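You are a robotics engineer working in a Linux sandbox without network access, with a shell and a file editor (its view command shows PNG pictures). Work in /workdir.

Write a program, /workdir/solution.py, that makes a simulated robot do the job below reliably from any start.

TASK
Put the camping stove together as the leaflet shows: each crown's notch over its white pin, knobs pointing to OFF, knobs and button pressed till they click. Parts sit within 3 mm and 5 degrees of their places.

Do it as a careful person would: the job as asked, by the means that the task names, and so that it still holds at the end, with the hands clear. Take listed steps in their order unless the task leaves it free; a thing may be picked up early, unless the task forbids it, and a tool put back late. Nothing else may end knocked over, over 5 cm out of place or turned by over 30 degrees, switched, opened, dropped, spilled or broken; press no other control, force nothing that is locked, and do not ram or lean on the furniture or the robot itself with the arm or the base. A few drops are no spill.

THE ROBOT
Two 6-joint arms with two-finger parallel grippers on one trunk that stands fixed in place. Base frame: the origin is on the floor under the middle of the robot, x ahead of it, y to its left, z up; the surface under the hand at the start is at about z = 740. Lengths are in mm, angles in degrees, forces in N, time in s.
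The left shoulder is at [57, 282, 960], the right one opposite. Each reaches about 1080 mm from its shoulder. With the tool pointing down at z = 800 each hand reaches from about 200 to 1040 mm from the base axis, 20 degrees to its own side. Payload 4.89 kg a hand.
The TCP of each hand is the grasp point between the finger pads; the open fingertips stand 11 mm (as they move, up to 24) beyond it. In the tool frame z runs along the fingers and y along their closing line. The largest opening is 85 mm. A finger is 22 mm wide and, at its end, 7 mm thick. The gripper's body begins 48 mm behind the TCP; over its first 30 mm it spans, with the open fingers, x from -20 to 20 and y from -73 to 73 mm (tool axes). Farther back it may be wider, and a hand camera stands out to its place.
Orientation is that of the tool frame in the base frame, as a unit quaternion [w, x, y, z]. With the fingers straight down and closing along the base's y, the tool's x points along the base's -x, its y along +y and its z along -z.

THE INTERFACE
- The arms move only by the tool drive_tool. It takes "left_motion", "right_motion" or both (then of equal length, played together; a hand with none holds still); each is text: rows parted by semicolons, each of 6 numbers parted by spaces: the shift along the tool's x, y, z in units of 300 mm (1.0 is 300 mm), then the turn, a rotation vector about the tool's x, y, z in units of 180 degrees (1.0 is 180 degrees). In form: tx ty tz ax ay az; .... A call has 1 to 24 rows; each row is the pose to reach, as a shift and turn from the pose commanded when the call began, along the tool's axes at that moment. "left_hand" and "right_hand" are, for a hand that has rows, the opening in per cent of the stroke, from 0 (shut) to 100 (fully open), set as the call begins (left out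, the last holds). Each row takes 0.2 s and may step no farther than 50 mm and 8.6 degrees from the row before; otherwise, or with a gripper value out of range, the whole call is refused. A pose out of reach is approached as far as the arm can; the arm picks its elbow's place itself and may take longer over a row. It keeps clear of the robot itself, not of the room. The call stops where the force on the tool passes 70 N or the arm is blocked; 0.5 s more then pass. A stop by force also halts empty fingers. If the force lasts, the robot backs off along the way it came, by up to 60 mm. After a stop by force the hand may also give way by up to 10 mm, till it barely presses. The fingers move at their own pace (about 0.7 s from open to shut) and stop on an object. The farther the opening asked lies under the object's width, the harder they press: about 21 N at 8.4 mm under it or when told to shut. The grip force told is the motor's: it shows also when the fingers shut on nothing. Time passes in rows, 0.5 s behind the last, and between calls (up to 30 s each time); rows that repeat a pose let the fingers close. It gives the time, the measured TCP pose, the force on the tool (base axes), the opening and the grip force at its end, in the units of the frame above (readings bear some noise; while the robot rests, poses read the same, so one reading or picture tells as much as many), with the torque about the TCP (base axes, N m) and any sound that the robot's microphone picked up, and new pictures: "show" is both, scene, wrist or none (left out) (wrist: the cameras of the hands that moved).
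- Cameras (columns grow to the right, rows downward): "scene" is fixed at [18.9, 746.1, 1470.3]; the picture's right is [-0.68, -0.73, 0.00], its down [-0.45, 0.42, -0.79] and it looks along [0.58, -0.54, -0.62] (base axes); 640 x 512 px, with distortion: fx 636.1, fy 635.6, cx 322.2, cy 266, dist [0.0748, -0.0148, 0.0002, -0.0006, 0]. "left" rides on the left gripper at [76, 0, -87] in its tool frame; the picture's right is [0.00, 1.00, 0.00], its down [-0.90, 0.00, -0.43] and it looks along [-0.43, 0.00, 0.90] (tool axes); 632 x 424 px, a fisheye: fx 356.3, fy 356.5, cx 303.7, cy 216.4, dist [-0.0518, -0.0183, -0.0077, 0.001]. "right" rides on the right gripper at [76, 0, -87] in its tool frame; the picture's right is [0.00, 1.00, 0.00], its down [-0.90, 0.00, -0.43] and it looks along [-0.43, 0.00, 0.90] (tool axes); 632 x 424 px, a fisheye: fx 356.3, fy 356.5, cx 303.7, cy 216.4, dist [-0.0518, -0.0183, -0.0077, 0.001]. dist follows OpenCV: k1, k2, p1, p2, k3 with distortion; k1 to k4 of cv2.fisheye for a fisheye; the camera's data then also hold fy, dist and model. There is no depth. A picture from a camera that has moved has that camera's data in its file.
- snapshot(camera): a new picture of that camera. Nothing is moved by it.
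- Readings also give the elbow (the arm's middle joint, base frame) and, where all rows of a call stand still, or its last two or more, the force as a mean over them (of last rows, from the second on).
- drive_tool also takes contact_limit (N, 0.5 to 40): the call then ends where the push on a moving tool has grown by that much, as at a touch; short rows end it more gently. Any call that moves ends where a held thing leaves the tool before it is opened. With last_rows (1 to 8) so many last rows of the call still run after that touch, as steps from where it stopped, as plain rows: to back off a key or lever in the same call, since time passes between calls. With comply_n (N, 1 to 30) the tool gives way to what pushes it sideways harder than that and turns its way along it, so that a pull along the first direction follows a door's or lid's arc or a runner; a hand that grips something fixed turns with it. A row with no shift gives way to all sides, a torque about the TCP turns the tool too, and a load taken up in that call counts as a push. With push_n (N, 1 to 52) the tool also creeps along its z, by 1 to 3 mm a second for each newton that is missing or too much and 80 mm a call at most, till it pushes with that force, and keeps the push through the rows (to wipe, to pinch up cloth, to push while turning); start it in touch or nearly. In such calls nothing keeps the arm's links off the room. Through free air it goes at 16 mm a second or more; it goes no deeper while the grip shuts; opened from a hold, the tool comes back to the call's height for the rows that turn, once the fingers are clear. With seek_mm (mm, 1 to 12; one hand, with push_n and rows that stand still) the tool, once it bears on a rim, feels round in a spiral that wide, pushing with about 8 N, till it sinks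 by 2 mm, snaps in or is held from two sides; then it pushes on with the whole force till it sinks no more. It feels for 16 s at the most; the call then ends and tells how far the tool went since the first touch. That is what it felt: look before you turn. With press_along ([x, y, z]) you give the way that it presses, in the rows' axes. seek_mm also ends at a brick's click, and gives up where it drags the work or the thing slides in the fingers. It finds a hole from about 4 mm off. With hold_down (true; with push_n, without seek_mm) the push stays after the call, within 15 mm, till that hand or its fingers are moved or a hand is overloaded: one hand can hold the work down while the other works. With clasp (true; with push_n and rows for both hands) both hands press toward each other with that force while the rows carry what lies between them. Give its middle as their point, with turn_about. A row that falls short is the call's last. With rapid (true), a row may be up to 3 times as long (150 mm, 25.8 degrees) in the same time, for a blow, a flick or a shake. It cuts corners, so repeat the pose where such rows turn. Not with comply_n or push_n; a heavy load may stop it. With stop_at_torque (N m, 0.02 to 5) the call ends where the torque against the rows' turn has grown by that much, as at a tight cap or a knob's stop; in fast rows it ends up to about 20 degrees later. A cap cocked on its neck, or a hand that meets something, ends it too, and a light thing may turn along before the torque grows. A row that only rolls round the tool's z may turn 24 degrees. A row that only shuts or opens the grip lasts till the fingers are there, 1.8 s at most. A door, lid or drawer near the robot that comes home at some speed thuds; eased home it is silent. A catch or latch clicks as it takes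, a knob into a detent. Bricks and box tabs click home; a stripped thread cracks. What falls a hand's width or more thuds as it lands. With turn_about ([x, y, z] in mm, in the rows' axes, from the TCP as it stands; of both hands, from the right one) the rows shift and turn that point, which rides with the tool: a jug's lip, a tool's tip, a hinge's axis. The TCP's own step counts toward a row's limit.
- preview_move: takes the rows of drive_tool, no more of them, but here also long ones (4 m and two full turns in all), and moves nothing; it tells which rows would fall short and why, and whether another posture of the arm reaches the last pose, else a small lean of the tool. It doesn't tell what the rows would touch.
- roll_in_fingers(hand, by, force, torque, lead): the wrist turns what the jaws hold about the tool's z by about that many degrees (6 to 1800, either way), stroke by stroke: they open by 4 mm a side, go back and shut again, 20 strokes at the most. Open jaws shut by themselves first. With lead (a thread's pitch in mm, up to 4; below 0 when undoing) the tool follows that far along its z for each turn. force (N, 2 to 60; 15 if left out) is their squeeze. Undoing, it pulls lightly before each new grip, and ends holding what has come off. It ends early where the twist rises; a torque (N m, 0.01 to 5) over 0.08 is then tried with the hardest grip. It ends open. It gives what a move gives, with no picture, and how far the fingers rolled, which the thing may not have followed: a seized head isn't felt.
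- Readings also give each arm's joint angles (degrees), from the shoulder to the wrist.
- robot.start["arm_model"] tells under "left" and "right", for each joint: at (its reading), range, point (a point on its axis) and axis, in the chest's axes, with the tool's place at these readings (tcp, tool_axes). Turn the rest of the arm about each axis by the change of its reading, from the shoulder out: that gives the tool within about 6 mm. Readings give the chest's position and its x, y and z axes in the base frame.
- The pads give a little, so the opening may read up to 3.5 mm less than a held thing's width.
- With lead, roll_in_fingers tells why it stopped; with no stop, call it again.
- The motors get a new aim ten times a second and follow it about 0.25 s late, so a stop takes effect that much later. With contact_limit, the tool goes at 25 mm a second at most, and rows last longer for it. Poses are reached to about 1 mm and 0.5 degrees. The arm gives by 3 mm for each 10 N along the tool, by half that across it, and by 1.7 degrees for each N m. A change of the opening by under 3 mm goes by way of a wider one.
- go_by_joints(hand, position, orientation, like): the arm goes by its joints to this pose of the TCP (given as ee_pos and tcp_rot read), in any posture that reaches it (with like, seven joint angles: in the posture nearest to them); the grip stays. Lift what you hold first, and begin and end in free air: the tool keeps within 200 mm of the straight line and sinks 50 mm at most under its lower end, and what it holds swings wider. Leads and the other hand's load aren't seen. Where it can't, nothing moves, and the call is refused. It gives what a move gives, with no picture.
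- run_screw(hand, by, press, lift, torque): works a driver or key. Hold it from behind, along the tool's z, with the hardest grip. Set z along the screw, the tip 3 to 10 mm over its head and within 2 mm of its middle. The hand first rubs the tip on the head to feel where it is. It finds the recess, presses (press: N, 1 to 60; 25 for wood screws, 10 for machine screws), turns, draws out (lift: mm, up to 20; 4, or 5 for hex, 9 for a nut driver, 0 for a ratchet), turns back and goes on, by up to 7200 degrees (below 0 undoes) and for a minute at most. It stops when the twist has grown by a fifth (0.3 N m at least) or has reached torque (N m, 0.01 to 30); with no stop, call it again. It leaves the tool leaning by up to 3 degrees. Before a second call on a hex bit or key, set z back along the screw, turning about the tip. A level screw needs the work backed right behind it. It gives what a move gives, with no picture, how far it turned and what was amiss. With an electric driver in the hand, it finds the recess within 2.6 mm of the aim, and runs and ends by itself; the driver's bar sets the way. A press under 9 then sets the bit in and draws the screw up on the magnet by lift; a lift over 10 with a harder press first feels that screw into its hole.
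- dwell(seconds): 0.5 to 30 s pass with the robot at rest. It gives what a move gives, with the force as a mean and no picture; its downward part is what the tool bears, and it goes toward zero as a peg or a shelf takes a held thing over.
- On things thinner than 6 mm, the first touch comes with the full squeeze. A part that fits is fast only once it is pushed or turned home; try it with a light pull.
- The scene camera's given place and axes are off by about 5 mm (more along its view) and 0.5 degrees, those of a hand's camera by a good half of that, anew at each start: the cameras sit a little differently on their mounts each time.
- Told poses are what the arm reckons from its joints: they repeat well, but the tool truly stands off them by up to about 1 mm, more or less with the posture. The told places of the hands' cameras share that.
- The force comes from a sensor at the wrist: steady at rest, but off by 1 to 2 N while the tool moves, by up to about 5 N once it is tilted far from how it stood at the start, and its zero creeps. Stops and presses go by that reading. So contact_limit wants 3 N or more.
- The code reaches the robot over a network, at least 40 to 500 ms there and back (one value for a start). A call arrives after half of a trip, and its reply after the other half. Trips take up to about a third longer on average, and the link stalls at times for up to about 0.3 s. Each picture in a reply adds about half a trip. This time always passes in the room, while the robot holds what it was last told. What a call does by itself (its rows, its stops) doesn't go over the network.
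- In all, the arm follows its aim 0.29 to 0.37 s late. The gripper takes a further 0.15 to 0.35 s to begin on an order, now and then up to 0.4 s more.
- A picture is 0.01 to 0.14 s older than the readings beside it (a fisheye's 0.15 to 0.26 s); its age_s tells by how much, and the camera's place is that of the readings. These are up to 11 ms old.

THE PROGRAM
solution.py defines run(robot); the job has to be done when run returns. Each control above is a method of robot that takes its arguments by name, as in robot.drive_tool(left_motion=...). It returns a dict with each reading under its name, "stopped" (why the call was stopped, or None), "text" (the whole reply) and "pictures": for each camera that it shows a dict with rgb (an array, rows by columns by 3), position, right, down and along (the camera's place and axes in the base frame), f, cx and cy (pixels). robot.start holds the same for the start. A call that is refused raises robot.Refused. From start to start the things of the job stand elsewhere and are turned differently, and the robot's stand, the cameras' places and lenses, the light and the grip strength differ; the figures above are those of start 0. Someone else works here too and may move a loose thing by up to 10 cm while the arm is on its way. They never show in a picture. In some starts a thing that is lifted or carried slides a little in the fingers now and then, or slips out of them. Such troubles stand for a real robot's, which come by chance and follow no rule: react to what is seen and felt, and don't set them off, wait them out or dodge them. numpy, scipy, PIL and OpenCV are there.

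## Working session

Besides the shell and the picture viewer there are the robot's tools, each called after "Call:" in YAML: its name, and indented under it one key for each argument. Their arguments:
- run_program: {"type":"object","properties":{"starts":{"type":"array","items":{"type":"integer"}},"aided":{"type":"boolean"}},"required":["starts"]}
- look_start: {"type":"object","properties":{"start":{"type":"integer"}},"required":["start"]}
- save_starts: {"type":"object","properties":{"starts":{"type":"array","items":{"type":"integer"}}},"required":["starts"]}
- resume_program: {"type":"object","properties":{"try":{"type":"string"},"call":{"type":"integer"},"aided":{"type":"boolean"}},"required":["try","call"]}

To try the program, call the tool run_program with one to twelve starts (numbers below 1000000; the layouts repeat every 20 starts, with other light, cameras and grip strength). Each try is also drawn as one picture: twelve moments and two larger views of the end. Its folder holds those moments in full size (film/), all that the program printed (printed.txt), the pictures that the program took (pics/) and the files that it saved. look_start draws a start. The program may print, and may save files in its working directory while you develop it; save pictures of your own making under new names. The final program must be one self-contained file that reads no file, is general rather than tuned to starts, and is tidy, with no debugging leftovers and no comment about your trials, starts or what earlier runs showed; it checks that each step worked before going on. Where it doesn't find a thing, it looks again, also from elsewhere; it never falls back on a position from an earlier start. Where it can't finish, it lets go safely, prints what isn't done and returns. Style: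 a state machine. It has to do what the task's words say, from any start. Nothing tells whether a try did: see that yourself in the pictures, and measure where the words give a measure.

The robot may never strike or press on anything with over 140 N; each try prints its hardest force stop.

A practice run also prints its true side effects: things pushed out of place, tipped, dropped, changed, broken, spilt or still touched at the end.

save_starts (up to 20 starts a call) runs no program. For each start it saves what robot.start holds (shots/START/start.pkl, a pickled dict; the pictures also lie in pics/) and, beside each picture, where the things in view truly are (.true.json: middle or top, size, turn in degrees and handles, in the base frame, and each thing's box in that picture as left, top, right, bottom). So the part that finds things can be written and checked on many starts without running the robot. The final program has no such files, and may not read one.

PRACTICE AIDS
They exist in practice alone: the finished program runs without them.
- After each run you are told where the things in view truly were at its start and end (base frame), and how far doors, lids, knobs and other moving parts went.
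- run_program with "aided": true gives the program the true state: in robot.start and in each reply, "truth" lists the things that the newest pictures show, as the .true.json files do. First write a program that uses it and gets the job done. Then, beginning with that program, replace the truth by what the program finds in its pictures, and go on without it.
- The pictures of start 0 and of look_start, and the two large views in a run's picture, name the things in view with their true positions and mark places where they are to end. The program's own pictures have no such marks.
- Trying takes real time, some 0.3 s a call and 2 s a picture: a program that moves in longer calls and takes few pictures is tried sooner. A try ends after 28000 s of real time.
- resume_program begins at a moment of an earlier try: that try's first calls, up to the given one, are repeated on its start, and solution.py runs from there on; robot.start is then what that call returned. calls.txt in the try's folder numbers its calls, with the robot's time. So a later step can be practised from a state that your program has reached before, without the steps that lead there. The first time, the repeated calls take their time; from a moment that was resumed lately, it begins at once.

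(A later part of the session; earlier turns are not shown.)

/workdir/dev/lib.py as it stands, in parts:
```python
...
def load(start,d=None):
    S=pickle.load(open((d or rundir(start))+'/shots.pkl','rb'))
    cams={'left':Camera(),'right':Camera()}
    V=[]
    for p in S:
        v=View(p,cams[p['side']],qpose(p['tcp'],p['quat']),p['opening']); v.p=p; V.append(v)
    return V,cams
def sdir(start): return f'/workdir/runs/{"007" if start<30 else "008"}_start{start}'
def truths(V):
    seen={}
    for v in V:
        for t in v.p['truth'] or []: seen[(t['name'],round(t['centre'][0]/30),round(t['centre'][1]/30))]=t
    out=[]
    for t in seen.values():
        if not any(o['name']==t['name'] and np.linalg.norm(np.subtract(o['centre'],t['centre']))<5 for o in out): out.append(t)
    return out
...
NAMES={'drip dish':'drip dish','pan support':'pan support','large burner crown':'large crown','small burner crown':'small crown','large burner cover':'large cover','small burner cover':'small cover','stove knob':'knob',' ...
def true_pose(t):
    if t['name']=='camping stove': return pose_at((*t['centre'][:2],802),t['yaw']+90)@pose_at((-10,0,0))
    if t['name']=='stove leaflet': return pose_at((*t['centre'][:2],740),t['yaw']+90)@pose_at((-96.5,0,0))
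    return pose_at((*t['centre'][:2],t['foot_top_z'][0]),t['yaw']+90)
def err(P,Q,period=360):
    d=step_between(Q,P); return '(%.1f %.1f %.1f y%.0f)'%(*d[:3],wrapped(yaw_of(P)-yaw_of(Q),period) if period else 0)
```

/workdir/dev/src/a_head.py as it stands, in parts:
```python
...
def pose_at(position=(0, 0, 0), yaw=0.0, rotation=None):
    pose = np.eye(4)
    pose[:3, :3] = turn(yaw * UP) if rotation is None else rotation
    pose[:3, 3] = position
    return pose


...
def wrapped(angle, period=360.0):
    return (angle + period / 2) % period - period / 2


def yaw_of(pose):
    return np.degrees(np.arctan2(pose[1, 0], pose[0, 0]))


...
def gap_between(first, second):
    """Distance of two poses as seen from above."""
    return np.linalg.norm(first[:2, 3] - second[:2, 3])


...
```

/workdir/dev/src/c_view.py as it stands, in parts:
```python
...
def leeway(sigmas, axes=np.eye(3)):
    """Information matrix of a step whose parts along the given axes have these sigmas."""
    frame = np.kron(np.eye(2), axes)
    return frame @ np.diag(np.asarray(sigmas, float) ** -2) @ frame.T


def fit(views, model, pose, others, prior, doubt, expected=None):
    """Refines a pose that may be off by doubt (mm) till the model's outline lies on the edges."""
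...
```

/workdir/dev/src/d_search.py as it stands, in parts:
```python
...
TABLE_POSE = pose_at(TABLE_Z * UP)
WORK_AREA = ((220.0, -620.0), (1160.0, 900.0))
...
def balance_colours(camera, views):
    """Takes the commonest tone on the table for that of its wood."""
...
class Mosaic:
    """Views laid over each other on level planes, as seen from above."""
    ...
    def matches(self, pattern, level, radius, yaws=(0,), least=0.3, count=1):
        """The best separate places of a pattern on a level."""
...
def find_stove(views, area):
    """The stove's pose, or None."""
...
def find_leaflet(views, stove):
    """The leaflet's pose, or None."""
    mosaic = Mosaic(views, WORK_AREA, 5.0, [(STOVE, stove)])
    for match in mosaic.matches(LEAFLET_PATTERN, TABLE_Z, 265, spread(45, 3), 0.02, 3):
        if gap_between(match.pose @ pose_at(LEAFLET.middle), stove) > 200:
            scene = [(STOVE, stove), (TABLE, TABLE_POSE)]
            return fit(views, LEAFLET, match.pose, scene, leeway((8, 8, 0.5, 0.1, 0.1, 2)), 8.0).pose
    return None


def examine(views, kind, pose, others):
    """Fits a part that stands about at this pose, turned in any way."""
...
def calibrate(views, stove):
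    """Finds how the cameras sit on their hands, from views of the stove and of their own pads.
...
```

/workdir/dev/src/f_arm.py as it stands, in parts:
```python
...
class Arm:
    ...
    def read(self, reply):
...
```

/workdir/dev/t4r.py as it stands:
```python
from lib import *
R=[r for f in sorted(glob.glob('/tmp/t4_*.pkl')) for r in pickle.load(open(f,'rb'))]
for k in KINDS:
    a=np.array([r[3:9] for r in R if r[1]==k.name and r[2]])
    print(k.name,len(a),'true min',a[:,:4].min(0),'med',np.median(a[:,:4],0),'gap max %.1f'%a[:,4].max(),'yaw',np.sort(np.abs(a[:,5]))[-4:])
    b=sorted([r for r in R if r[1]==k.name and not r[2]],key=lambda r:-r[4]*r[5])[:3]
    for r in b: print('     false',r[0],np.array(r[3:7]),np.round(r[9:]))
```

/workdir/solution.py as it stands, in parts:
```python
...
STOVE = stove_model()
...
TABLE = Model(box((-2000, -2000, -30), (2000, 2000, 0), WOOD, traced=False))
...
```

View /workdir/start0/pics/000_scene.png

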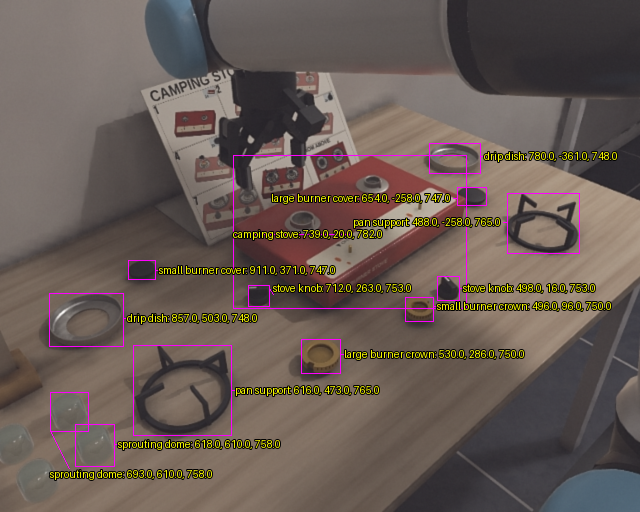

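```bash
cd /workdir && cat dev/base.py | head -80; grep -n -m3 -B2 -A12 "snap" runs/006_start3/printed.txt | head -80
```

```text
import numpy as np, cv2, json, pickle
from scipy.spatial.transform import Rotation as Rot

def quat_R(q):
    return Rot.from_quat([q[1], q[2], q[3], q[0]]).as_matrix()
def R_quat(R):
    q = Rot.from_matrix(R).as_quat()
    return [float(q[3]), float(q[0]), float(q[1]), float(q[2])]
DOWN = np.diag([-1.0, 1.0, -1.0])
def Rz(a): return Rot.from_euler('z', a, degrees=True).as_matrix()
def Ry(a): return Rot.from_euler('y', a, degrees=True).as_matrix()
def Rx(a): return Rot.from_euler('x', a, degrees=True).as_matrix()
def down(yaw=0.0, pitch=0.0):
    """pitch>0: fingers point ahead"""
    return Rz(yaw) @ Ry(-pitch) @ DOWN
CAM_P = np.array([76.0, 0, -87.0])

class Arm:
    def __init__(s, robot, side):
        s.r, s.side = robot, side
        s.last = robot.start
        s.p = np.array(robot.start[side + '_ee_pos'], float)
        s.R = quat_R(robot.start[side + '_tcp_rot'])
    def read(s, rep):
        s.last = rep
        s.mp = np.array(rep[s.side + '_ee_pos'], float)
        s.mR = quat_R(rep[s.side + '_tcp_rot'])
        s.F = np.array(rep[s.side + '_ft_force'], float)
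        s.open = rep[s.side + '_opening']
    def go(s, p, R=None, step=45.0, hand=None, hold=0, **kw):
        p = np.array(p, float); R = s.R if R is None else R
        while True:
            d = s.R.T @ (p - s.p); rv = Rot.from_matrix(s.R.T @ R).as_rotvec(degrees=True)
            n = max(1, int(np.ceil(max(np.linalg.norm(d) / step, np.linalg.norm(rv) / 8.2))))
            m = min(n, 24 - hold)
            rows = [np.r_[d * i / n / 300, rv * i / n / 180] for i in range(1, m + 1)]
            if m == n: rows += [rows[-1]] * hold
            a = {s.side + '_motion': ';'.join(' '.join('%.6f' % v for v in r) for r in rows)}
            if hand is not None: a[s.side + '_hand'] = hand
            k = dict(kw)
            if m < n: k.pop('show', None)
            rep = s.r.drive_tool(**a, **k)
            s.read(rep)
            s.p = s.p + s.R @ (d * m / n); s.R = s.R @ Rot.from_rotvec(rv * m / n, degrees=True).as_matrix()
            if rep['stopped']:
                print('STOP', rep['stopped']); s.p, s.R = s.mp, s.mR
                return rep
            if m == n: return rep
    def look(s, target, dist, yaw=0, pitch=-25.5, name=None):
        R = down(yaw, pitch)
        along = R @ np.array([-0.431, 0, 0.902])
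        p = np.array(target, float) - along * dist - R @ CAM_P
        rep = s.go(p, R, hold=2, show='wrist')
        print(name, np.round(p, 1), s.mp, rep['stopped'])
        keep(rep, s.side, name)
        return rep['pictures'][s.side]

SHOTS=[]
def keep(rep, side, name):
    p=dict(rep['pictures'][side]); p['name']=name; p['side']=side
    p['tcp']=np.array(rep[side+'_ee_pos']); p['quat']=np.array(rep[side+'_tcp_rot']); p['opening']=rep[side+'_opening']
    p['joints']=rep[side+'_joint angles']; p['truth']=rep.get('truth')
    SHOTS.append(p); pickle.dump(SHOTS,open('shots.pkl','wb'))
98-low [499.5  75.8 865. ] F [0.5, 0.2, 0.3] [0.47, 0.15, 0.3] M [-0.05, 0.06, 0.01] open 12.2 23.0 None []
99-STOP stopped in row 15 (left hand): the force on the tool changed by as much as was asked; the commanded pose now lies on the row's line, as far along as the tool got
100:seat [499.5  75.6 842.2] F [1.1, -0.2, -1.7] None M [-0.04, 0.08, 0.01] open 12.2 23.1 stopped in row 15 (left hand): the force on the tool changed by as much as was asked; the commanded pose now lies on the row's line, as far along as the tool got ['heard: snap', "stopped in row 15 (left hand): the force on the tool changed by as much as was asked; the commanded pose now lies on the row's line, as far along as the tool got"]
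101-   above plan [ 0.2  0.3 -0.3]
102-   truth [500.0, 76.0, 818.0] -90.0 0 [804.0, 831.0]
103-rest [499.5  75.6 842.2] F [0.8, -0.4, -1.6] [1.0, -0.42, -1.79] M [0.01, 0.1, 0.01] open 12.2 22.9 None []
104-press [499.5  75.5 842.2] F [0.0, 0.2, 2.8] [0.05, 0.32, 2.65] M [0.02, 0.1, 0.01] open 12.2 22.9 None []
105-press [499.5  75.5 842.2] F [-1.1, 1.1, 7.7] [-0.99, 1.17, 7.67] M [0.0, 0.15, 0.01] open 12.2 22.7 None []
106-press [499.5  75.5 842.2] F [-2.2, 1.9, 12.3] [-2.12, 2.09, 12.45] M [0.01, 0.18, 0.0] open 12.2 22.7 None []
107-press [499.5  75.5 842.2] F [-3.6, 2.8, 16.9] [-3.51, 2.78, 17.0] M [-0.01, 0.17, 0.02] open 12.2 22.8 None []
108-press [499.4  75.5 842.1] F [-5.5, 4.0, 21.9] [-4.97, 3.86, 21.79] M [-0.04, 0.15, 0.08] open 12.2 22.6 None []
109-press [499.4  75.5 842.1] F [-6.4, 4.4, 26.6] [-6.27, 4.44, 26.73] M [-0.01, 0.17, 0.04] open 12.2 23.1 None []
110-press [499.5  75.6 841.4] F [-7.1, 4.8, 30.7] [-6.92, 5.01, 30.79] M [0.05, 0.18, 0.0] open 12.2 22.9 None []
111-press [499.7  75.4 840.5] F [-7.6, 5.4, 34.5] [-7.66, 5.44, 34.15] M [0.07, 0.28, 0.01] open 12.2 22.8 None []
112-press [499.8  75.4 840.4] F [-8.9, 6.0, 39.7] [-8.58, 6.02, 39.25] M [0.09, 0.33, 0.01] open 12.2 22.7 None []
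--
133-press [497.8 -20.1 836.7] F [5.2, 1.9, 1.9] [5.48, 1.63, 2.5] M [-0.05, -0.21, 0.02] open 20.8 22.8 None []
134-press [498.2 -20.4 834.9] F [4.6, 3.4, 2.2] [4.6, 3.18, 2.61] M [-0.03, -0.13, 0.02] open 20.8 22.7 None []
135:press [498.  -20.2 833.9] F [5.6, 1.3, 3.1] [5.68, 1.53, 3.46] M [-0.01, -0.13, 0.0] open 20.8 22.5 None ['heard: snap']
136-press [498.  -20.2 833.8] F [4.4, 0.9, 8.4] [4.5, 0.81, 8.38] M [-0.12, -0.1, -0.01] open 20.8 22.9 None []
137-press [498.  -20.2 833.7] F [3.4, 0.0, 13.5] [3.37, 0.08, 13.24] M [-0.11, -0.05, -0.02] open 20.8 23.0 None []
138-eased [498.  -20.2 833.7] F [5.6, 1.2, 4.1] None M [-0.09, -0.09, 0.02] open 20.8 22.5 None []
139-open [498.1 -20.2 833.7] F [-0.2, 0.9, -0.1] [0.14, 0.65, 0.39] M [-0.13, -0.05, 0.02] open 35.5 0.0 None []
140-   truth [500.0, -20.0, 813.0] 119.0 0 [804.0, 822.0]
```

```bash
cd /workdir && sed -n '80,200p' runs/006_start3/solution.py; sed -n 1,60p runs/006_start3/printed.txt | cut -c1-260; python3 -c "
import pickle
s=pickle.load(open('shots/0/start.pkl','rb')); print([k for k in s]); print(s['text'][:1500])"
```

```text
    A.go([p[0],p[1],920],R,hand=pre/.85)
    A.go(p+[0,0,55]); shot(A,name+' pre')
    A.go(p+[0,0,15]); A.go(p,step=5,hold=1,contact_limit=6); rep_line(A,'down')
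    A.go(p,hand=0,hold=4); rep_line(A,'shut'); shot(A,name+' shut')
    A.go(p+[0,0,30],step=15); A.go([p[0],p[1],920],hold=2); rep_line(A,'lift'); shot(A,name+' lift'); tr(A,name,c)
    q=dest+Rz(dy)@np.array(off+[0])+[0,0,seat+tz+tip(w)]
    A.go([q[0],q[1],920],down(dy)); A.go(q+[0,0,40]); shot(A,name+' hover'); tr(A,name,dest); rep_line(A,'hover')
    A.go(q+[0,0,22],hold=2); rep_line(A,'low')
    A.go(q+[0,0,-6],step=2,contact_limit=5); rep_line(A,'seat'); print('   above plan',np.round(A.mp-q,1))
    shot(A,name+' seat'); tr(A,name,dest); rep_line(A,'rest')
    if press:
        for k in range(9):
            A.go(A.p+[0,0,-2],step=1,hold=3); rep_line(A,'press')
            if abs(A.F[2])>38: break
        A.go(A.p+[0,0,abs(A.F[2])*.3],step=2,hold=1); rep_line(A,'eased')
    A.go(A.p,hand=min(100,(w+14)/.85),hold=4); rep_line(A,'open')
    A.go(A.p+[0,0,50],step=20); shot(A,name+' done'); tr(A,name,dest)
    A.go([A.p[0],A.p[1],940])
def run(robot):
    L, Rr = Arm(robot, 'left'), Arm(robot, 'right')
    bl,br=[619.3,74.5],[618.,-115.5]
    Rr.go([500,-500,1050])
    do(L,'drip dish',[805.5,409],0,[0,54],6,2,24,bl,0,0)
    do(L,'large burner crown',[402.5,181],34,[0,0],10,57,85,bl,0,5)
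    L.go([500,450,1000])
    do(Rr,'drip dish',[879,-421],0,[0,-54],6,2,24,br,0,0)
    do(Rr,'small burner crown',[371,-151],25,[0,0],10,45,75,br,180-0.001,5) if False else do(Rr,'small burner crown',[371,-151],-65,[0,0],10,45,75,br,90,5)
    Rr.go([500,-500,1000],down())
    do(L,'small burner cover',[497.5,257],0,[0,0],5,46,70,br,0,20)
    do(L,'pan support',[604.5,421],47,[-42,0],38,4,24,bl,45,0)
    do(L,'stove knob',[703.5,213],-26,[0,0],14,12,30,[499.3,75.3],0,2,True)
    L.go([500,450,1000])
    do(Rr,'igniter button',[833,-211],30,[0,0],6,21,40,[498.6,-19.7],30,2,True)
== drip dish
down [805.8 462.8 770.4] F [-0.2, -0.1, -0.1] None M [0.01, -0.04, 0.0] open 24.0 0.0 None []
shut [805.8 462.8 770.4] F [-1.2, -0.6, 2.5] [-0.48, -0.05, 0.09] M [0.01, 0.06, 0.0] open 4.5 19.6 None []
lift [805.7 462.7 919.9] F [0.2, 0.6, -1.1] [-0.17, 0.33, -0.24] M [-0.07, 0.03, 0.0] open 4.5 19.4 None []
   truth [806.0, 410.0, 897.0] 87.0 0 [889.0, 905.0]
   truth [620.0, 75.0, 850.0] 87.0 0 [841.0, 858.0]
hover [619.2 128.2 872.5] F [0.1, 0.6, -0.5] [-0.1, 0.5, -0.27] M [-0.06, 0.02, 0.01] open 4.5 19.5 None []
low [619.3 128.2 854. ] F [0.4, 0.0, -0.2] [0.38, 0.06, -0.51] M [0.02, 0.05, 0.01] open 4.5 20.0 None []
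STOP stopped in row 14 (left hand): the force on the tool changed by as much as was asked; the commanded pose now lies on the row's line, as far along as the tool got
seat [619.3 128.  832.4] F [0.5, -0.2, 1.1] None M [0.02, 0.01, 0.02] open 4.5 20.0 stopped in row 14 (left hand): the force on the tool changed by as much as was asked; the commanded pose now lies on the row's line, as far along as the tool got ["stopped in r
   above plan [ 0.  -0.5  0.1]
   truth [620.0, 75.0, 810.0] 87.0 0 [802.0, 818.0]
rest [619.3 128.  832.4] F [0.6, 0.1, 0.4] [0.22, 0.24, 0.56] M [-0.01, 0.08, 0.02] open 4.5 19.9 None []
open [619.3 128.  832.4] F [0.1, 0.0, 0.3] [0.31, 0.07, 0.38] M [0.0, 0.01, 0.0] open 16.0 0.1 None []
   truth [620.0, 75.0, 810.0] 87.0 0 [802.0, 818.0]
== large burner crown
down [402.4 181.3 770.2] F [0.1, 0.0, -0.1] None M [-0.01, 0.02, 0.0] open 84.8 0.1 None []
shut [402.3 181.4 770.2] F [0.0, 0.6, 0.3] [-0.04, 0.44, 0.34] M [-0.08, 0.0, 0.0] open 57.0 22.7 None []
lift [402.  181.9 920.3] F [0.4, 0.2, -1.2] [-0.53, 0.45, -0.84] M [-0.03, 0.05, -0.02] open 57.0 22.6 None []
   truth [403.0, 182.0, 900.0] -56.0 0 [890.0, 911.0]
   truth [620.0, 75.0, 857.0] -90.0 0 [846.0, 868.0]
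hover [619.   75.1 876.6] F [0.2, 0.1, -0.7] [0.22, -0.06, -0.77] M [-0.01, 0.02, 0.0] open 57.0 23.4 None []
low [618.7  74.9 858.4] F [-0.3, 0.0, -0.6] [-0.1, 0.27, -0.78] M [-0.01, -0.03, 0.01] open 57.0 22.9 None []
STOP stopped in row 14 (left hand): the force on the tool changed by as much as was asked; the commanded pose now lies on the row's line, as far along as the tool got
seat [619.3  74.9 837. ] F [0.2, -0.3, 0.2] None M [0.01, 0.0, 0.0] open 57.0 22.6 stopped in row 14 (left hand): the force on the tool changed by as much as was asked; the commanded pose now lies on the row's line, as far along as the tool got ["stopped in ro
   above plan [0.  0.4 0.3]
   truth [620.0, 75.0, 817.0] -90.0 0 [807.0, 828.0]
rest [619.3  74.9 837. ] F [-0.2, -0.2, 0.2] [-0.04, -0.2, 0.1] M [0.01, -0.04, 0.01] open 57.0 22.7 None []
open [619.3  74.9 837. ] F [-0.3, -0.1, 0.0] [-0.26, -0.08, 0.0] M [0.01, -0.05, -0.01] open 71.7 0.1 None []
   truth [620.0, 75.0, 817.0] -90.0 0 [807.0, 828.0]
== drip dish
down [ 878.3 -475.4  769.5] F [-0.1, 0.5, 0.7] None M [-0.08, -0.01, 0.02] open 24.0 0.1 None []
shut [ 878.3 -475.5  769.5] F [0.2, 0.6, 0.6] [-0.15, 0.47, 0.59] M [-0.12, 0.03, 0.01] open 5.1 20.7 None []
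lift [ 878.5 -475.2  919.7] F [0.2, 0.6, -0.8] [-0.56, 0.54, -0.22] M [-0.13, 0.04, 0.01] open 5.1 20.9 None []
   truth [878.0, -422.0, 898.0] 76.0 0 [890.0, 906.0]
   truth [617.0, -116.0, 851.0] 76.0 0 [842.0, 859.0]
hover [ 617.3 -169.7  872.4] F [0.1, 0.1, 0.2] [0.01, 0.36, 0.02] M [-0.05, 0.02, 0.01] open 5.1 20.7 None []
low [ 617.2 -169.8  853.6] F [0.2, 0.6, 0.2] [0.18, 0.36, -0.03] M [-0.11, 0.04, 0.01] open 5.1 21.3 None []
STOP stopped in row 14 (right hand): the force on the tool changed by as much as was asked; the commanded pose now lies on the row's line, as far along as the tool got
seat [ 617.6 -169.7  831.5] F [0.4, -0.1, 1.2] None M [0.03, -0.04, -0.02] open 5.1 20.6 stopped in row 14 (right hand): the force on the tool changed by as much as was asked; the commanded pose now lies on the row's line, as far along as the tool got ["stoppe
   above plan [-0.4 -0.2 -0.8]
   truth [618.0, -116.0, 812.0] 75.0 1 [802.0, 821.0]
rest [ 617.8 -169.6  831.8] F [0.4, 0.5, 1.6] [0.62, 0.31, 1.28] M [0.04, -0.1, -0.02] open 5.1 20.4 None []
open [ 617.  -170.4  831.7] F [-0.2, 0.8, 0.5] [0.33, 0.47, 0.55] M [-0.12, -0.04, 0.02] open 16.0 0.1 None []
   truth [618.0, -116.0, 810.0] 75.0 0 [802.0, 818.0]
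== small burner crown
down [ 370.2 -152.9  773.1] F [0.4, -0.1, 0.6] None M [0.0, 0.06, 0.01] open 75.2 0.1 None []
shut [ 370.1 -152.9  773.2] F [0.2, 0.3, 0.9] [0.16, 0.32, 0.84] M [-0.07, 0.04, 0.01] open 45.1 23.5 None []
lift [ 371.2 -152.   921.7] F [0.0, -0.2, -0.7] [-0.76, -0.12, -0.13] M [0.02, -0.01, 0.0] open 45.1 22.7 None []
   truth [371.0, -151.0, 899.0] 115.0 0 [888.0, 909.0]
   truth [617.0, -117.0, 855.0] -90.0 2 [844.0, 867.0]
hover [ 617.5 -115.5  878.2] F [0.2, 0.3, 0.1] [0.03, 0.05, -0.08] M [-0.05, 0.02, 0.03] open 45.1 22.5 None []
low [ 617.6 -115.4  860.6] F [-0.2, 0.3, -0.3] [0.21, 0.09, -0.12] M [-0.06, -0.03, 0.01] open 45.1 22.6 None []
STOP stopped in row 10 (right hand): the force on the tool changed by as much as was asked; the commanded pose now lies on the row's line, as far along as the tool got
seat [ 618.6 -114.9  847.5] F [2.2, 2.1, 1.2] None M [-0.02, -0.04, 0.02] open 45.1 22.0 stopped in row 10 (right hand): the force on the tool changed by as much as was asked; the commanded pose now lies on the row's line, as far along as the tool got ["stoppe
   above plan [0.6 0.6 8.6]
   truth [618.0, -116.0, 825.0] -90.0 1 [814.0, 836.0]
rest [ 618.4 -115.1  847.9] F [1.9, 1.8, 1.2] [2.13, 1.77, 1.1] M [-0.02, -0.09, 0.03] open 45.1 22.8 None []
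open [ 617.6 -115.4  847.7] F [0.1, 0.0, 0.8] [0.39, 0.46, 0.61] M [0.0, 0.01, 0.01] open 59.5 0.0 None []
   truth [620.0, -115.0, 817.0] -90.0 0 [807.0, 828.0]
['stopped', 'text', 'clock', 'left_ee_pos', 'left_tcp_rot', 'left_ft_force', 'left_moment', 'left_opening', 'left_grip_force', 'left_joint angles', 'left_elbow', 'right_ee_pos', 'right_tcp_rot', 'right_ft_force', 'right_moment', 'right_opening', 'right_grip_force', 'right_joint angles', 'right_elbow', 'chest position', 'chest axes', 'pictures', 'arm_model']
clock: 0.0
left_ee_pos: [637.1, 273.3, 1029.2]
left_tcp_rot: [0.001, 0.0, 1.0, -0.001]
left_ft_force: [0.0, 0.0, 0.0]
left_moment: [0.0, 0.0, 0.0]
left_opening: 85.1
left_grip_force: 0.1
left_joint angles: [1.2, 13.8, 0.0, 91.3, 105.1, 89.9, 1.2]
left_elbow: [161.1, 411.0, 1372.9]
right_ee_pos: [641.4, -194.6, 1053.1]
right_tcp_rot: [0.0, 0.0, 1.0, 0.0]
right_ft_force: [0.0, 0.0, 0.0]
right_moment: [0.0, 0.0, 0.0]
right_opening: 85.1
right_grip_force: 0.1
right_joint angles: [8.8, 16.9, 0.0, 83.6, 100.6, 90.0, 8.8]
right_elbow: [180.9, -394.1, 1366.8]
chest position: [-0.1, -0.1, 960.1]
chest axes: [[1.0, 0.0, 0.0], [0.0, 1.0, 0.0], [0.0, 0.0, 1.0]]
```

```bash
cd /workdir && sed -n '62,80p' runs/006_start3/solution.py; grep -rn "heard" runs/*/printed.txt | cut -c1-300 | head; cat start0/pics/000_left.json; cat shots/0/pics/000_left.true.json | head -c 1500
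```

```text
    p['joints']=rep[side+'_joint angles']; p['truth']=rep.get('truth')
    SHOTS.append(p); pickle.dump(SHOTS,open('shots.pkl','wb'))
def tip(w): return 11+np.sqrt(57.5**2-(37-(85-w)/2)**2)-44
def u(a): return np.array([np.cos(np.radians(a)),np.sin(np.radians(a)),0])
def rep_line(A,tag):
    r=A.last; s=A.side
    extra=[l for l in r['text'].split('\n') if not l.startswith(('left','right','chest','clock'))]
    print(tag,np.round(A.mp,1),'F',r[s+'_ft_force'],r.get(s+'_mean force'),'M',r[s+'_moment'],'open',r[s+'_opening'],r[s+'_grip_force'],r['stopped'],extra)
def tr(A,name,near):
    t=[t for t in A.last['truth'] if t['name']==name]
    t=min(t,key=lambda t:np.linalg.norm(np.array(t['centre'][:2])-near[:2]))
    print('   truth',t['centre'],t['yaw'],t['tilt'],t['foot_top_z'])
def shot(A,name):
    rep=A.go(A.p,hold=1,show='wrist'); keep(rep,A.side,name)
def do(A,name,c,gy,off,tz,w,pre,dest,dy,seat,press=False):
    c=np.array(c+[740.]); dest=np.array(dest+[802.])
    print('==',name)
    R=down(gy); p=c+Rz(gy)@np.array(off+[0])+[0,0,tz+tip(w)]
    A.go([p[0],p[1],920],R,hand=pre/.85)
runs/006_start3/printed.txt:100:seat [499.5  75.6 842.2] F [1.1, -0.2, -1.7] None M [-0.04, 0.08, 0.01] open 12.2 23.1 stopped in row 15 (left hand): the force on the tool changed by as much as was asked; the commanded pose now lies on the row's line, as far along as the tool got ['heard: snap', "st
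runs/006_start3/printed.txt:135:press [498.  -20.2 833.9] F [5.6, 1.3, 3.1] [5.68, 1.53, 3.46] M [-0.01, -0.13, 0.0] open 20.8 22.5 None ['heard: snap']
{"position": [559.6, 272.5, 1116.5], "right": [0.0002, 1.0, -0.0028], "down": [0.9022, 0.0011, 0.4313], "along": [0.4313, -0.0026, -0.9022], "f": 356.3, "cx": 303.7, "cy": 216.4, "fy": 356.5, "dist": [-0.0518, -0.0183, -0.0077, 0.001], "model": "fisheye", "age_s": 0.206}{"time_s": 0.0, "things": [{"name": "camping stove", "centre": [739.0, 20.0, 782.0], "size": [380.0, 270.0, 84.0], "yaw": -88.0, "tilt": 0, "foot_top_z": [740.0, 824.0], "box": [-9, 100, 258, 326]}, {"name": "drip dish", "centre": [857.0, 503.0, 748.0], "size": [110.0, 110.0, 16.0], "yaw": 2.0, "tilt": 0, "foot_top_z": [740.0, 756.0], "box": [440, 257, 500, 319]}, {"name": "pan support", "centre": [616.0, 473.0, 765.0], "size": [128.0, 128.0, 50.0], "yaw": -140.0, "tilt": 0, "foot_top_z": [740.0, 790.0], "box": [416, 52, 544, 193]}, {"name": "large burner crown", "centre": [530.0, 286.0, 750.0], "size": [57.0, 57.0, 21.0], "yaw": -164.0, "tilt": 0, "foot_top_z": [740.0, 761.0], "box": [286, 6, 348, 61]}, {"name": "large burner cover", "centre": [654.0, -258.0, 747.0], "size": [58.0, 58.0, 14.0], "yaw": 127.0, "tilt": 0, "foot_top_z": [740.0, 754.0], "box": [-21, 155, -2, 192]}, {"name": "drip dish", "centre": [780.0, -361.0, 748.0], "size": [110.0, 110.0, 16.0], "yaw": 73.0, "tilt": 0, "foot_top_z": [740.0, 756.0], "box": [-32, 211, -1, 266]}, {"name": "pan support", "centre": [488.0, -258.0, 765.0], "size": [128.0, 128.0, 50.0], "yaw": -152.0, "tilt": 0, "foot_top_z": [740.0, 790.0], "box": [-49, 7, 29, 138]}, {"name": "small burner crown", "centre": [496.0, 96.0, 750.0], "size": [45.0, 45.0, 21.0], "yaw": -16.0, "tilt": 0, "foot_top_z": [740.0, 761.0],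 "box": [116, -5, 166, 46]}, {"name": "small burner cover", "centre": [911.0, 371.0, 747.0], "size": [46.0, 46.0, 14.0], "ya
```

```bash
cd /workdir && df -h . | tail -1 && ls runs/006_start3/pics | head -8 && du -sh runs/006_start3 && python3 - <<'EOF'
import re
p='dev/src/d_search.py'; s=open(p).read()
s=s.replace('''        if gap_between(match.pose @ pose_at(LEAFLET.middle), stove) > 200:
            scene = [(STOVE, stove), (TABLE, TABLE_POSE)]
            return fit(views, LEAFLET, match.pose, scene, leeway((8, 8, 0.5, 0.1, 0.1, 2)), 8.0).pose
''','''        if gap_between(match.pose @ pose_at(LEAFLET.middle), stove) > 200:
            return match.pose
''')
open(p,'w').write(s)
EOF
cat > dev/t4.py <<'EOF'
from lib import *
KINDS=list(dict.fromkeys(s[1] for s in LEAFLET_STEPS))
for s in map(int,sys.argv[1:]):
    V,c=load(s,sdir(s)); t0=time.time(); T=truths(V)
    for k in c: balance_colours(c[k],[v for v in V if v.p['side']==k])
    st=find_stove(V,WORK_AREA); t1=time.time()
    tp=lambda n:[true_pose(t) for t in T if NAMES.get(t['name'],t['name'])==n]
    st=calibrate(V,st); t2=time.time()
    L=find_leaflet(V,st)
    print(s,'stove',err(st,tp('camping stove')[0]),'leaf',err(L,tp('stove leaflet')[0]))
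    scr=[(STOVE,st),(LEAFLET,L)]
    M=Mosaic(V,WORK_AREA,2.5,scr); out=[]
    for k in KINDS:
        got=0
        for m in M.matches(k.pattern,740,k.radius+10,count=5,least=0.1):
            f=examine(V,k,m.pose,scr+[(TABLE,pose_at((0,0,740)))])
            q=min(tp(k.name),key=lambda p:gap_between(p,f.pose)); ok=gap_between(q,f.pose)<8; got+=ok
            out.append((s,k.name,ok,m.score,f.support,f.colour,f.count,gap_between(q,f.pose),wrapped(yaw_of(q)-yaw_of(f.pose),k.period) if k.period else 0,f.pose[0,3],f.pose[1,3]))
        if got<len(tp(k.name)): print('MISSED',k.name)
    pickle.dump(out,open(f'/tmp/t4_{s}.pkl','wb'))
print('times',t1-t0,t2-t1,time.time()-t2)
EOF
sed -i 's/^R=/KINDS=list(dict.fromkeys(s[1] for s in LEAFLET_STEPS))\nR=/' dev/t4r.py
cd dev; export OMP_NUM_THREADS=1; (python3 t4.py $(seq 20 29) > /tmp/a.txt 2>&1 &  python3 t4.py $(seq 30 39) > /tmp/b.txt 2>&1; wait); cat /tmp/a.txt /tmp/b.txt; python3 t4r.py
```

```text
/dev/vda        252G  1.9G   80G   3% /
000_left.json
000_left.png
000_right.json
000_right.png
000_scene.json
000_scene.png
005_left.json
005_left.png
60M	runs/006_start3
20 stove (0.2 -0.6 0.4 y-1) leaf (-0.5 0.0 0.0 y0)
MISSED knob
21 stove (-1.3 -1.2 1.8 y-0) leaf (-3.5 2.7 0.0 y-1)
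MISSED knob
22 stove (0.4 -1.0 0.4 y-0) leaf (11.4 1.6 0.0 y2)
23 stove (0.1 -0.6 0.9 y-0) leaf (-3.5 3.0 0.0 y0)
24 stove (0.3 -0.8 0.2 y-0) leaf (-2.5 0.3 0.0 y-2)
25 stove (0.4 -1.6 0.3 y-0) leaf (-4.5 4.0 0.0 y-3)
26 stove (0.4 0.1 0.9 y0) leaf (-5.5 5.0 0.0 y-3)
27 stove (0.0 -0.9 0.1 y-0) leaf (-5.5 0.0 0.0 y0)
28 stove (-0.8 -0.1 -0.1 y0) leaf (-4.5 1.0 0.0 y0)
29 stove (-0.1 -0.7 0.6 y-0) leaf (-6.5 2.3 0.0 y-2)
MISSED drip dish
times 3.037712812423706 2.624288558959961 10.902130842208862
30 stove (-0.6 -0.2 0.3 y0) leaf (-0.5 0.3 0.0 y1)
31 stove (0.2 -0.9 0.2 y-0) leaf (-7.6 2.4 0.0 y-2)
32 stove (0.1 -1.5 0.6 y0) leaf (-2.5 1.0 0.0 y0)
33 stove (-0.6 -0.4 -0.0 y0) leaf (-6.5 1.0 0.0 y0)
MISSED knob
34 stove (-0.0 -0.5 0.1 y-0) leaf (-6.5 -2.0 0.0 y0)
35 stove (-0.1 -0.7 0.5 y0) leaf (-3.5 -1.3 0.0 y-1)
36 stove (-0.5 0.1 -0.3 y-0) leaf (-5.6 0.4 0.0 y-2)
37 stove (0.7 -0.1 0.2 y0) leaf (-4.6 2.4 0.0 y-2)
38 stove (0.6 -1.2 0.5 y0) leaf (-4.5 1.3 0.0 y-2)
39 stove (-0.2 -0.4 0.4 y-0) leaf (0.5 -1.0 0.0 y0)
times 3.007227897644043 2.607776403427124 10.494609832763672
drip dish 39 true min [  0.4    0.47   0.82 320.  ] med [  0.66   0.63   0.89 804.  ] gap max 2.4 yaw [0. 0. 0. 0.]
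     false 21 [ 0.38  0.1   0.63 37.  ] [256. 845.]
     false 23 [0.44 0.09 0.6  4.  ] [1030.  -78.]
     false 20 [0.5 0.  0.  0. ] [ 855. -110.]
large crown 20 true min [  0.86   0.69   0.93 607.  ] med [  0.92   0.77   0.94 710.  ] gap max 2.2 yaw [1.91 2.18 4.58 5.4 ]
     false 39 [  0.85   0.34   0.83 265.  ] [485. -51.]
     false 37 [  0.89   0.35   0.8  327.  ] [809.  29.]
     false 38 [  0.85   0.34   0.82 289.  ] [ 544. -198.]
small crown 20 true min [  0.84   0.63   0.87 418.  ] med [  0.91   0.78   0.92 548.  ] gap max 2.5 yaw [  6.94   7.87 142.9  153.91]
     false 33 [  0.53   0.4    0.77 275.  ] [406.  16.]
     false 36 [  0.53   0.4    0.76 287.  ] [413. 165.]
     false 24 [  0.5    0.39   0.79 285.  ] [797.  82.]
large cover 20 true min [  0.73   0.89   0.88 310.  ] med [  0.94   0.99   0.94 378.5 ] gap max 2.3 yaw [0. 0. 0. 0.]
     false 25 [ 0.63  0.72  0.85 23.  ] [1020.   53.]
     false 24 [ 0.72  0.71  0.84 22.  ] [1098.  178.]
     false 37 [ 0.59  0.51  0.93 40.  ] [656. 300.]
small cover 20 true min [  0.59   0.85   0.79 265.  ] med [  0.89   1.     0.92 308.  ] gap max 2.8 yaw [0. 0. 0. 0.]
     false 25 [ 0.68  0.65  0.81 20.  ] [1022.   47.]
     false 22 [ 0.61  0.62  0.8  21.  ] [1005.   53.]
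     false 24 [ 0.76  0.59  0.82 20.  ] [1092.  180.]
pan support 40 true min [  0.8    0.65   0.9  646.  ] med [  0.82   0.78   0.93 993.  ] gap max 2.6 yaw [0.59 0.64 0.8  1.05]
     false 20 [0.55 0.   0.   0.  ] [972. 148.]
     false 20 [0.45 0.   0.   0.  ] [818. 150.]
     false 20 [0.41 0.   0.   0.  ] [830. -82.]
knob 37 true min [  0.6    0.62   0.81 277.  ] med [  0.78   0.78   0.9  373.  ] gap max 3.2 yaw [  4.86   4.9    4.99 174.81]
     false 25 [ 0.58  0.44  0.88 49.  ] [868. -32.]
     false 33 [ 0.68  0.53  0.69 41.  ] [1040.  718.]
     false 31 [ 0.63  0.4   0.87 62.  ] [900. 320.]
igniter button 20 true min [  0.85   0.76   0.86 124.  ] med [  0.92   0.9    0.92 158.  ] gap max 2.4 yaw [0. 0. 0. 0.]
     false 38 [ 0.15  0.3   0.54 65.  ] [ 919. -250.]
     false 25 [ 0.14  0.16  0.54 36.  ] [917. -87.]
```

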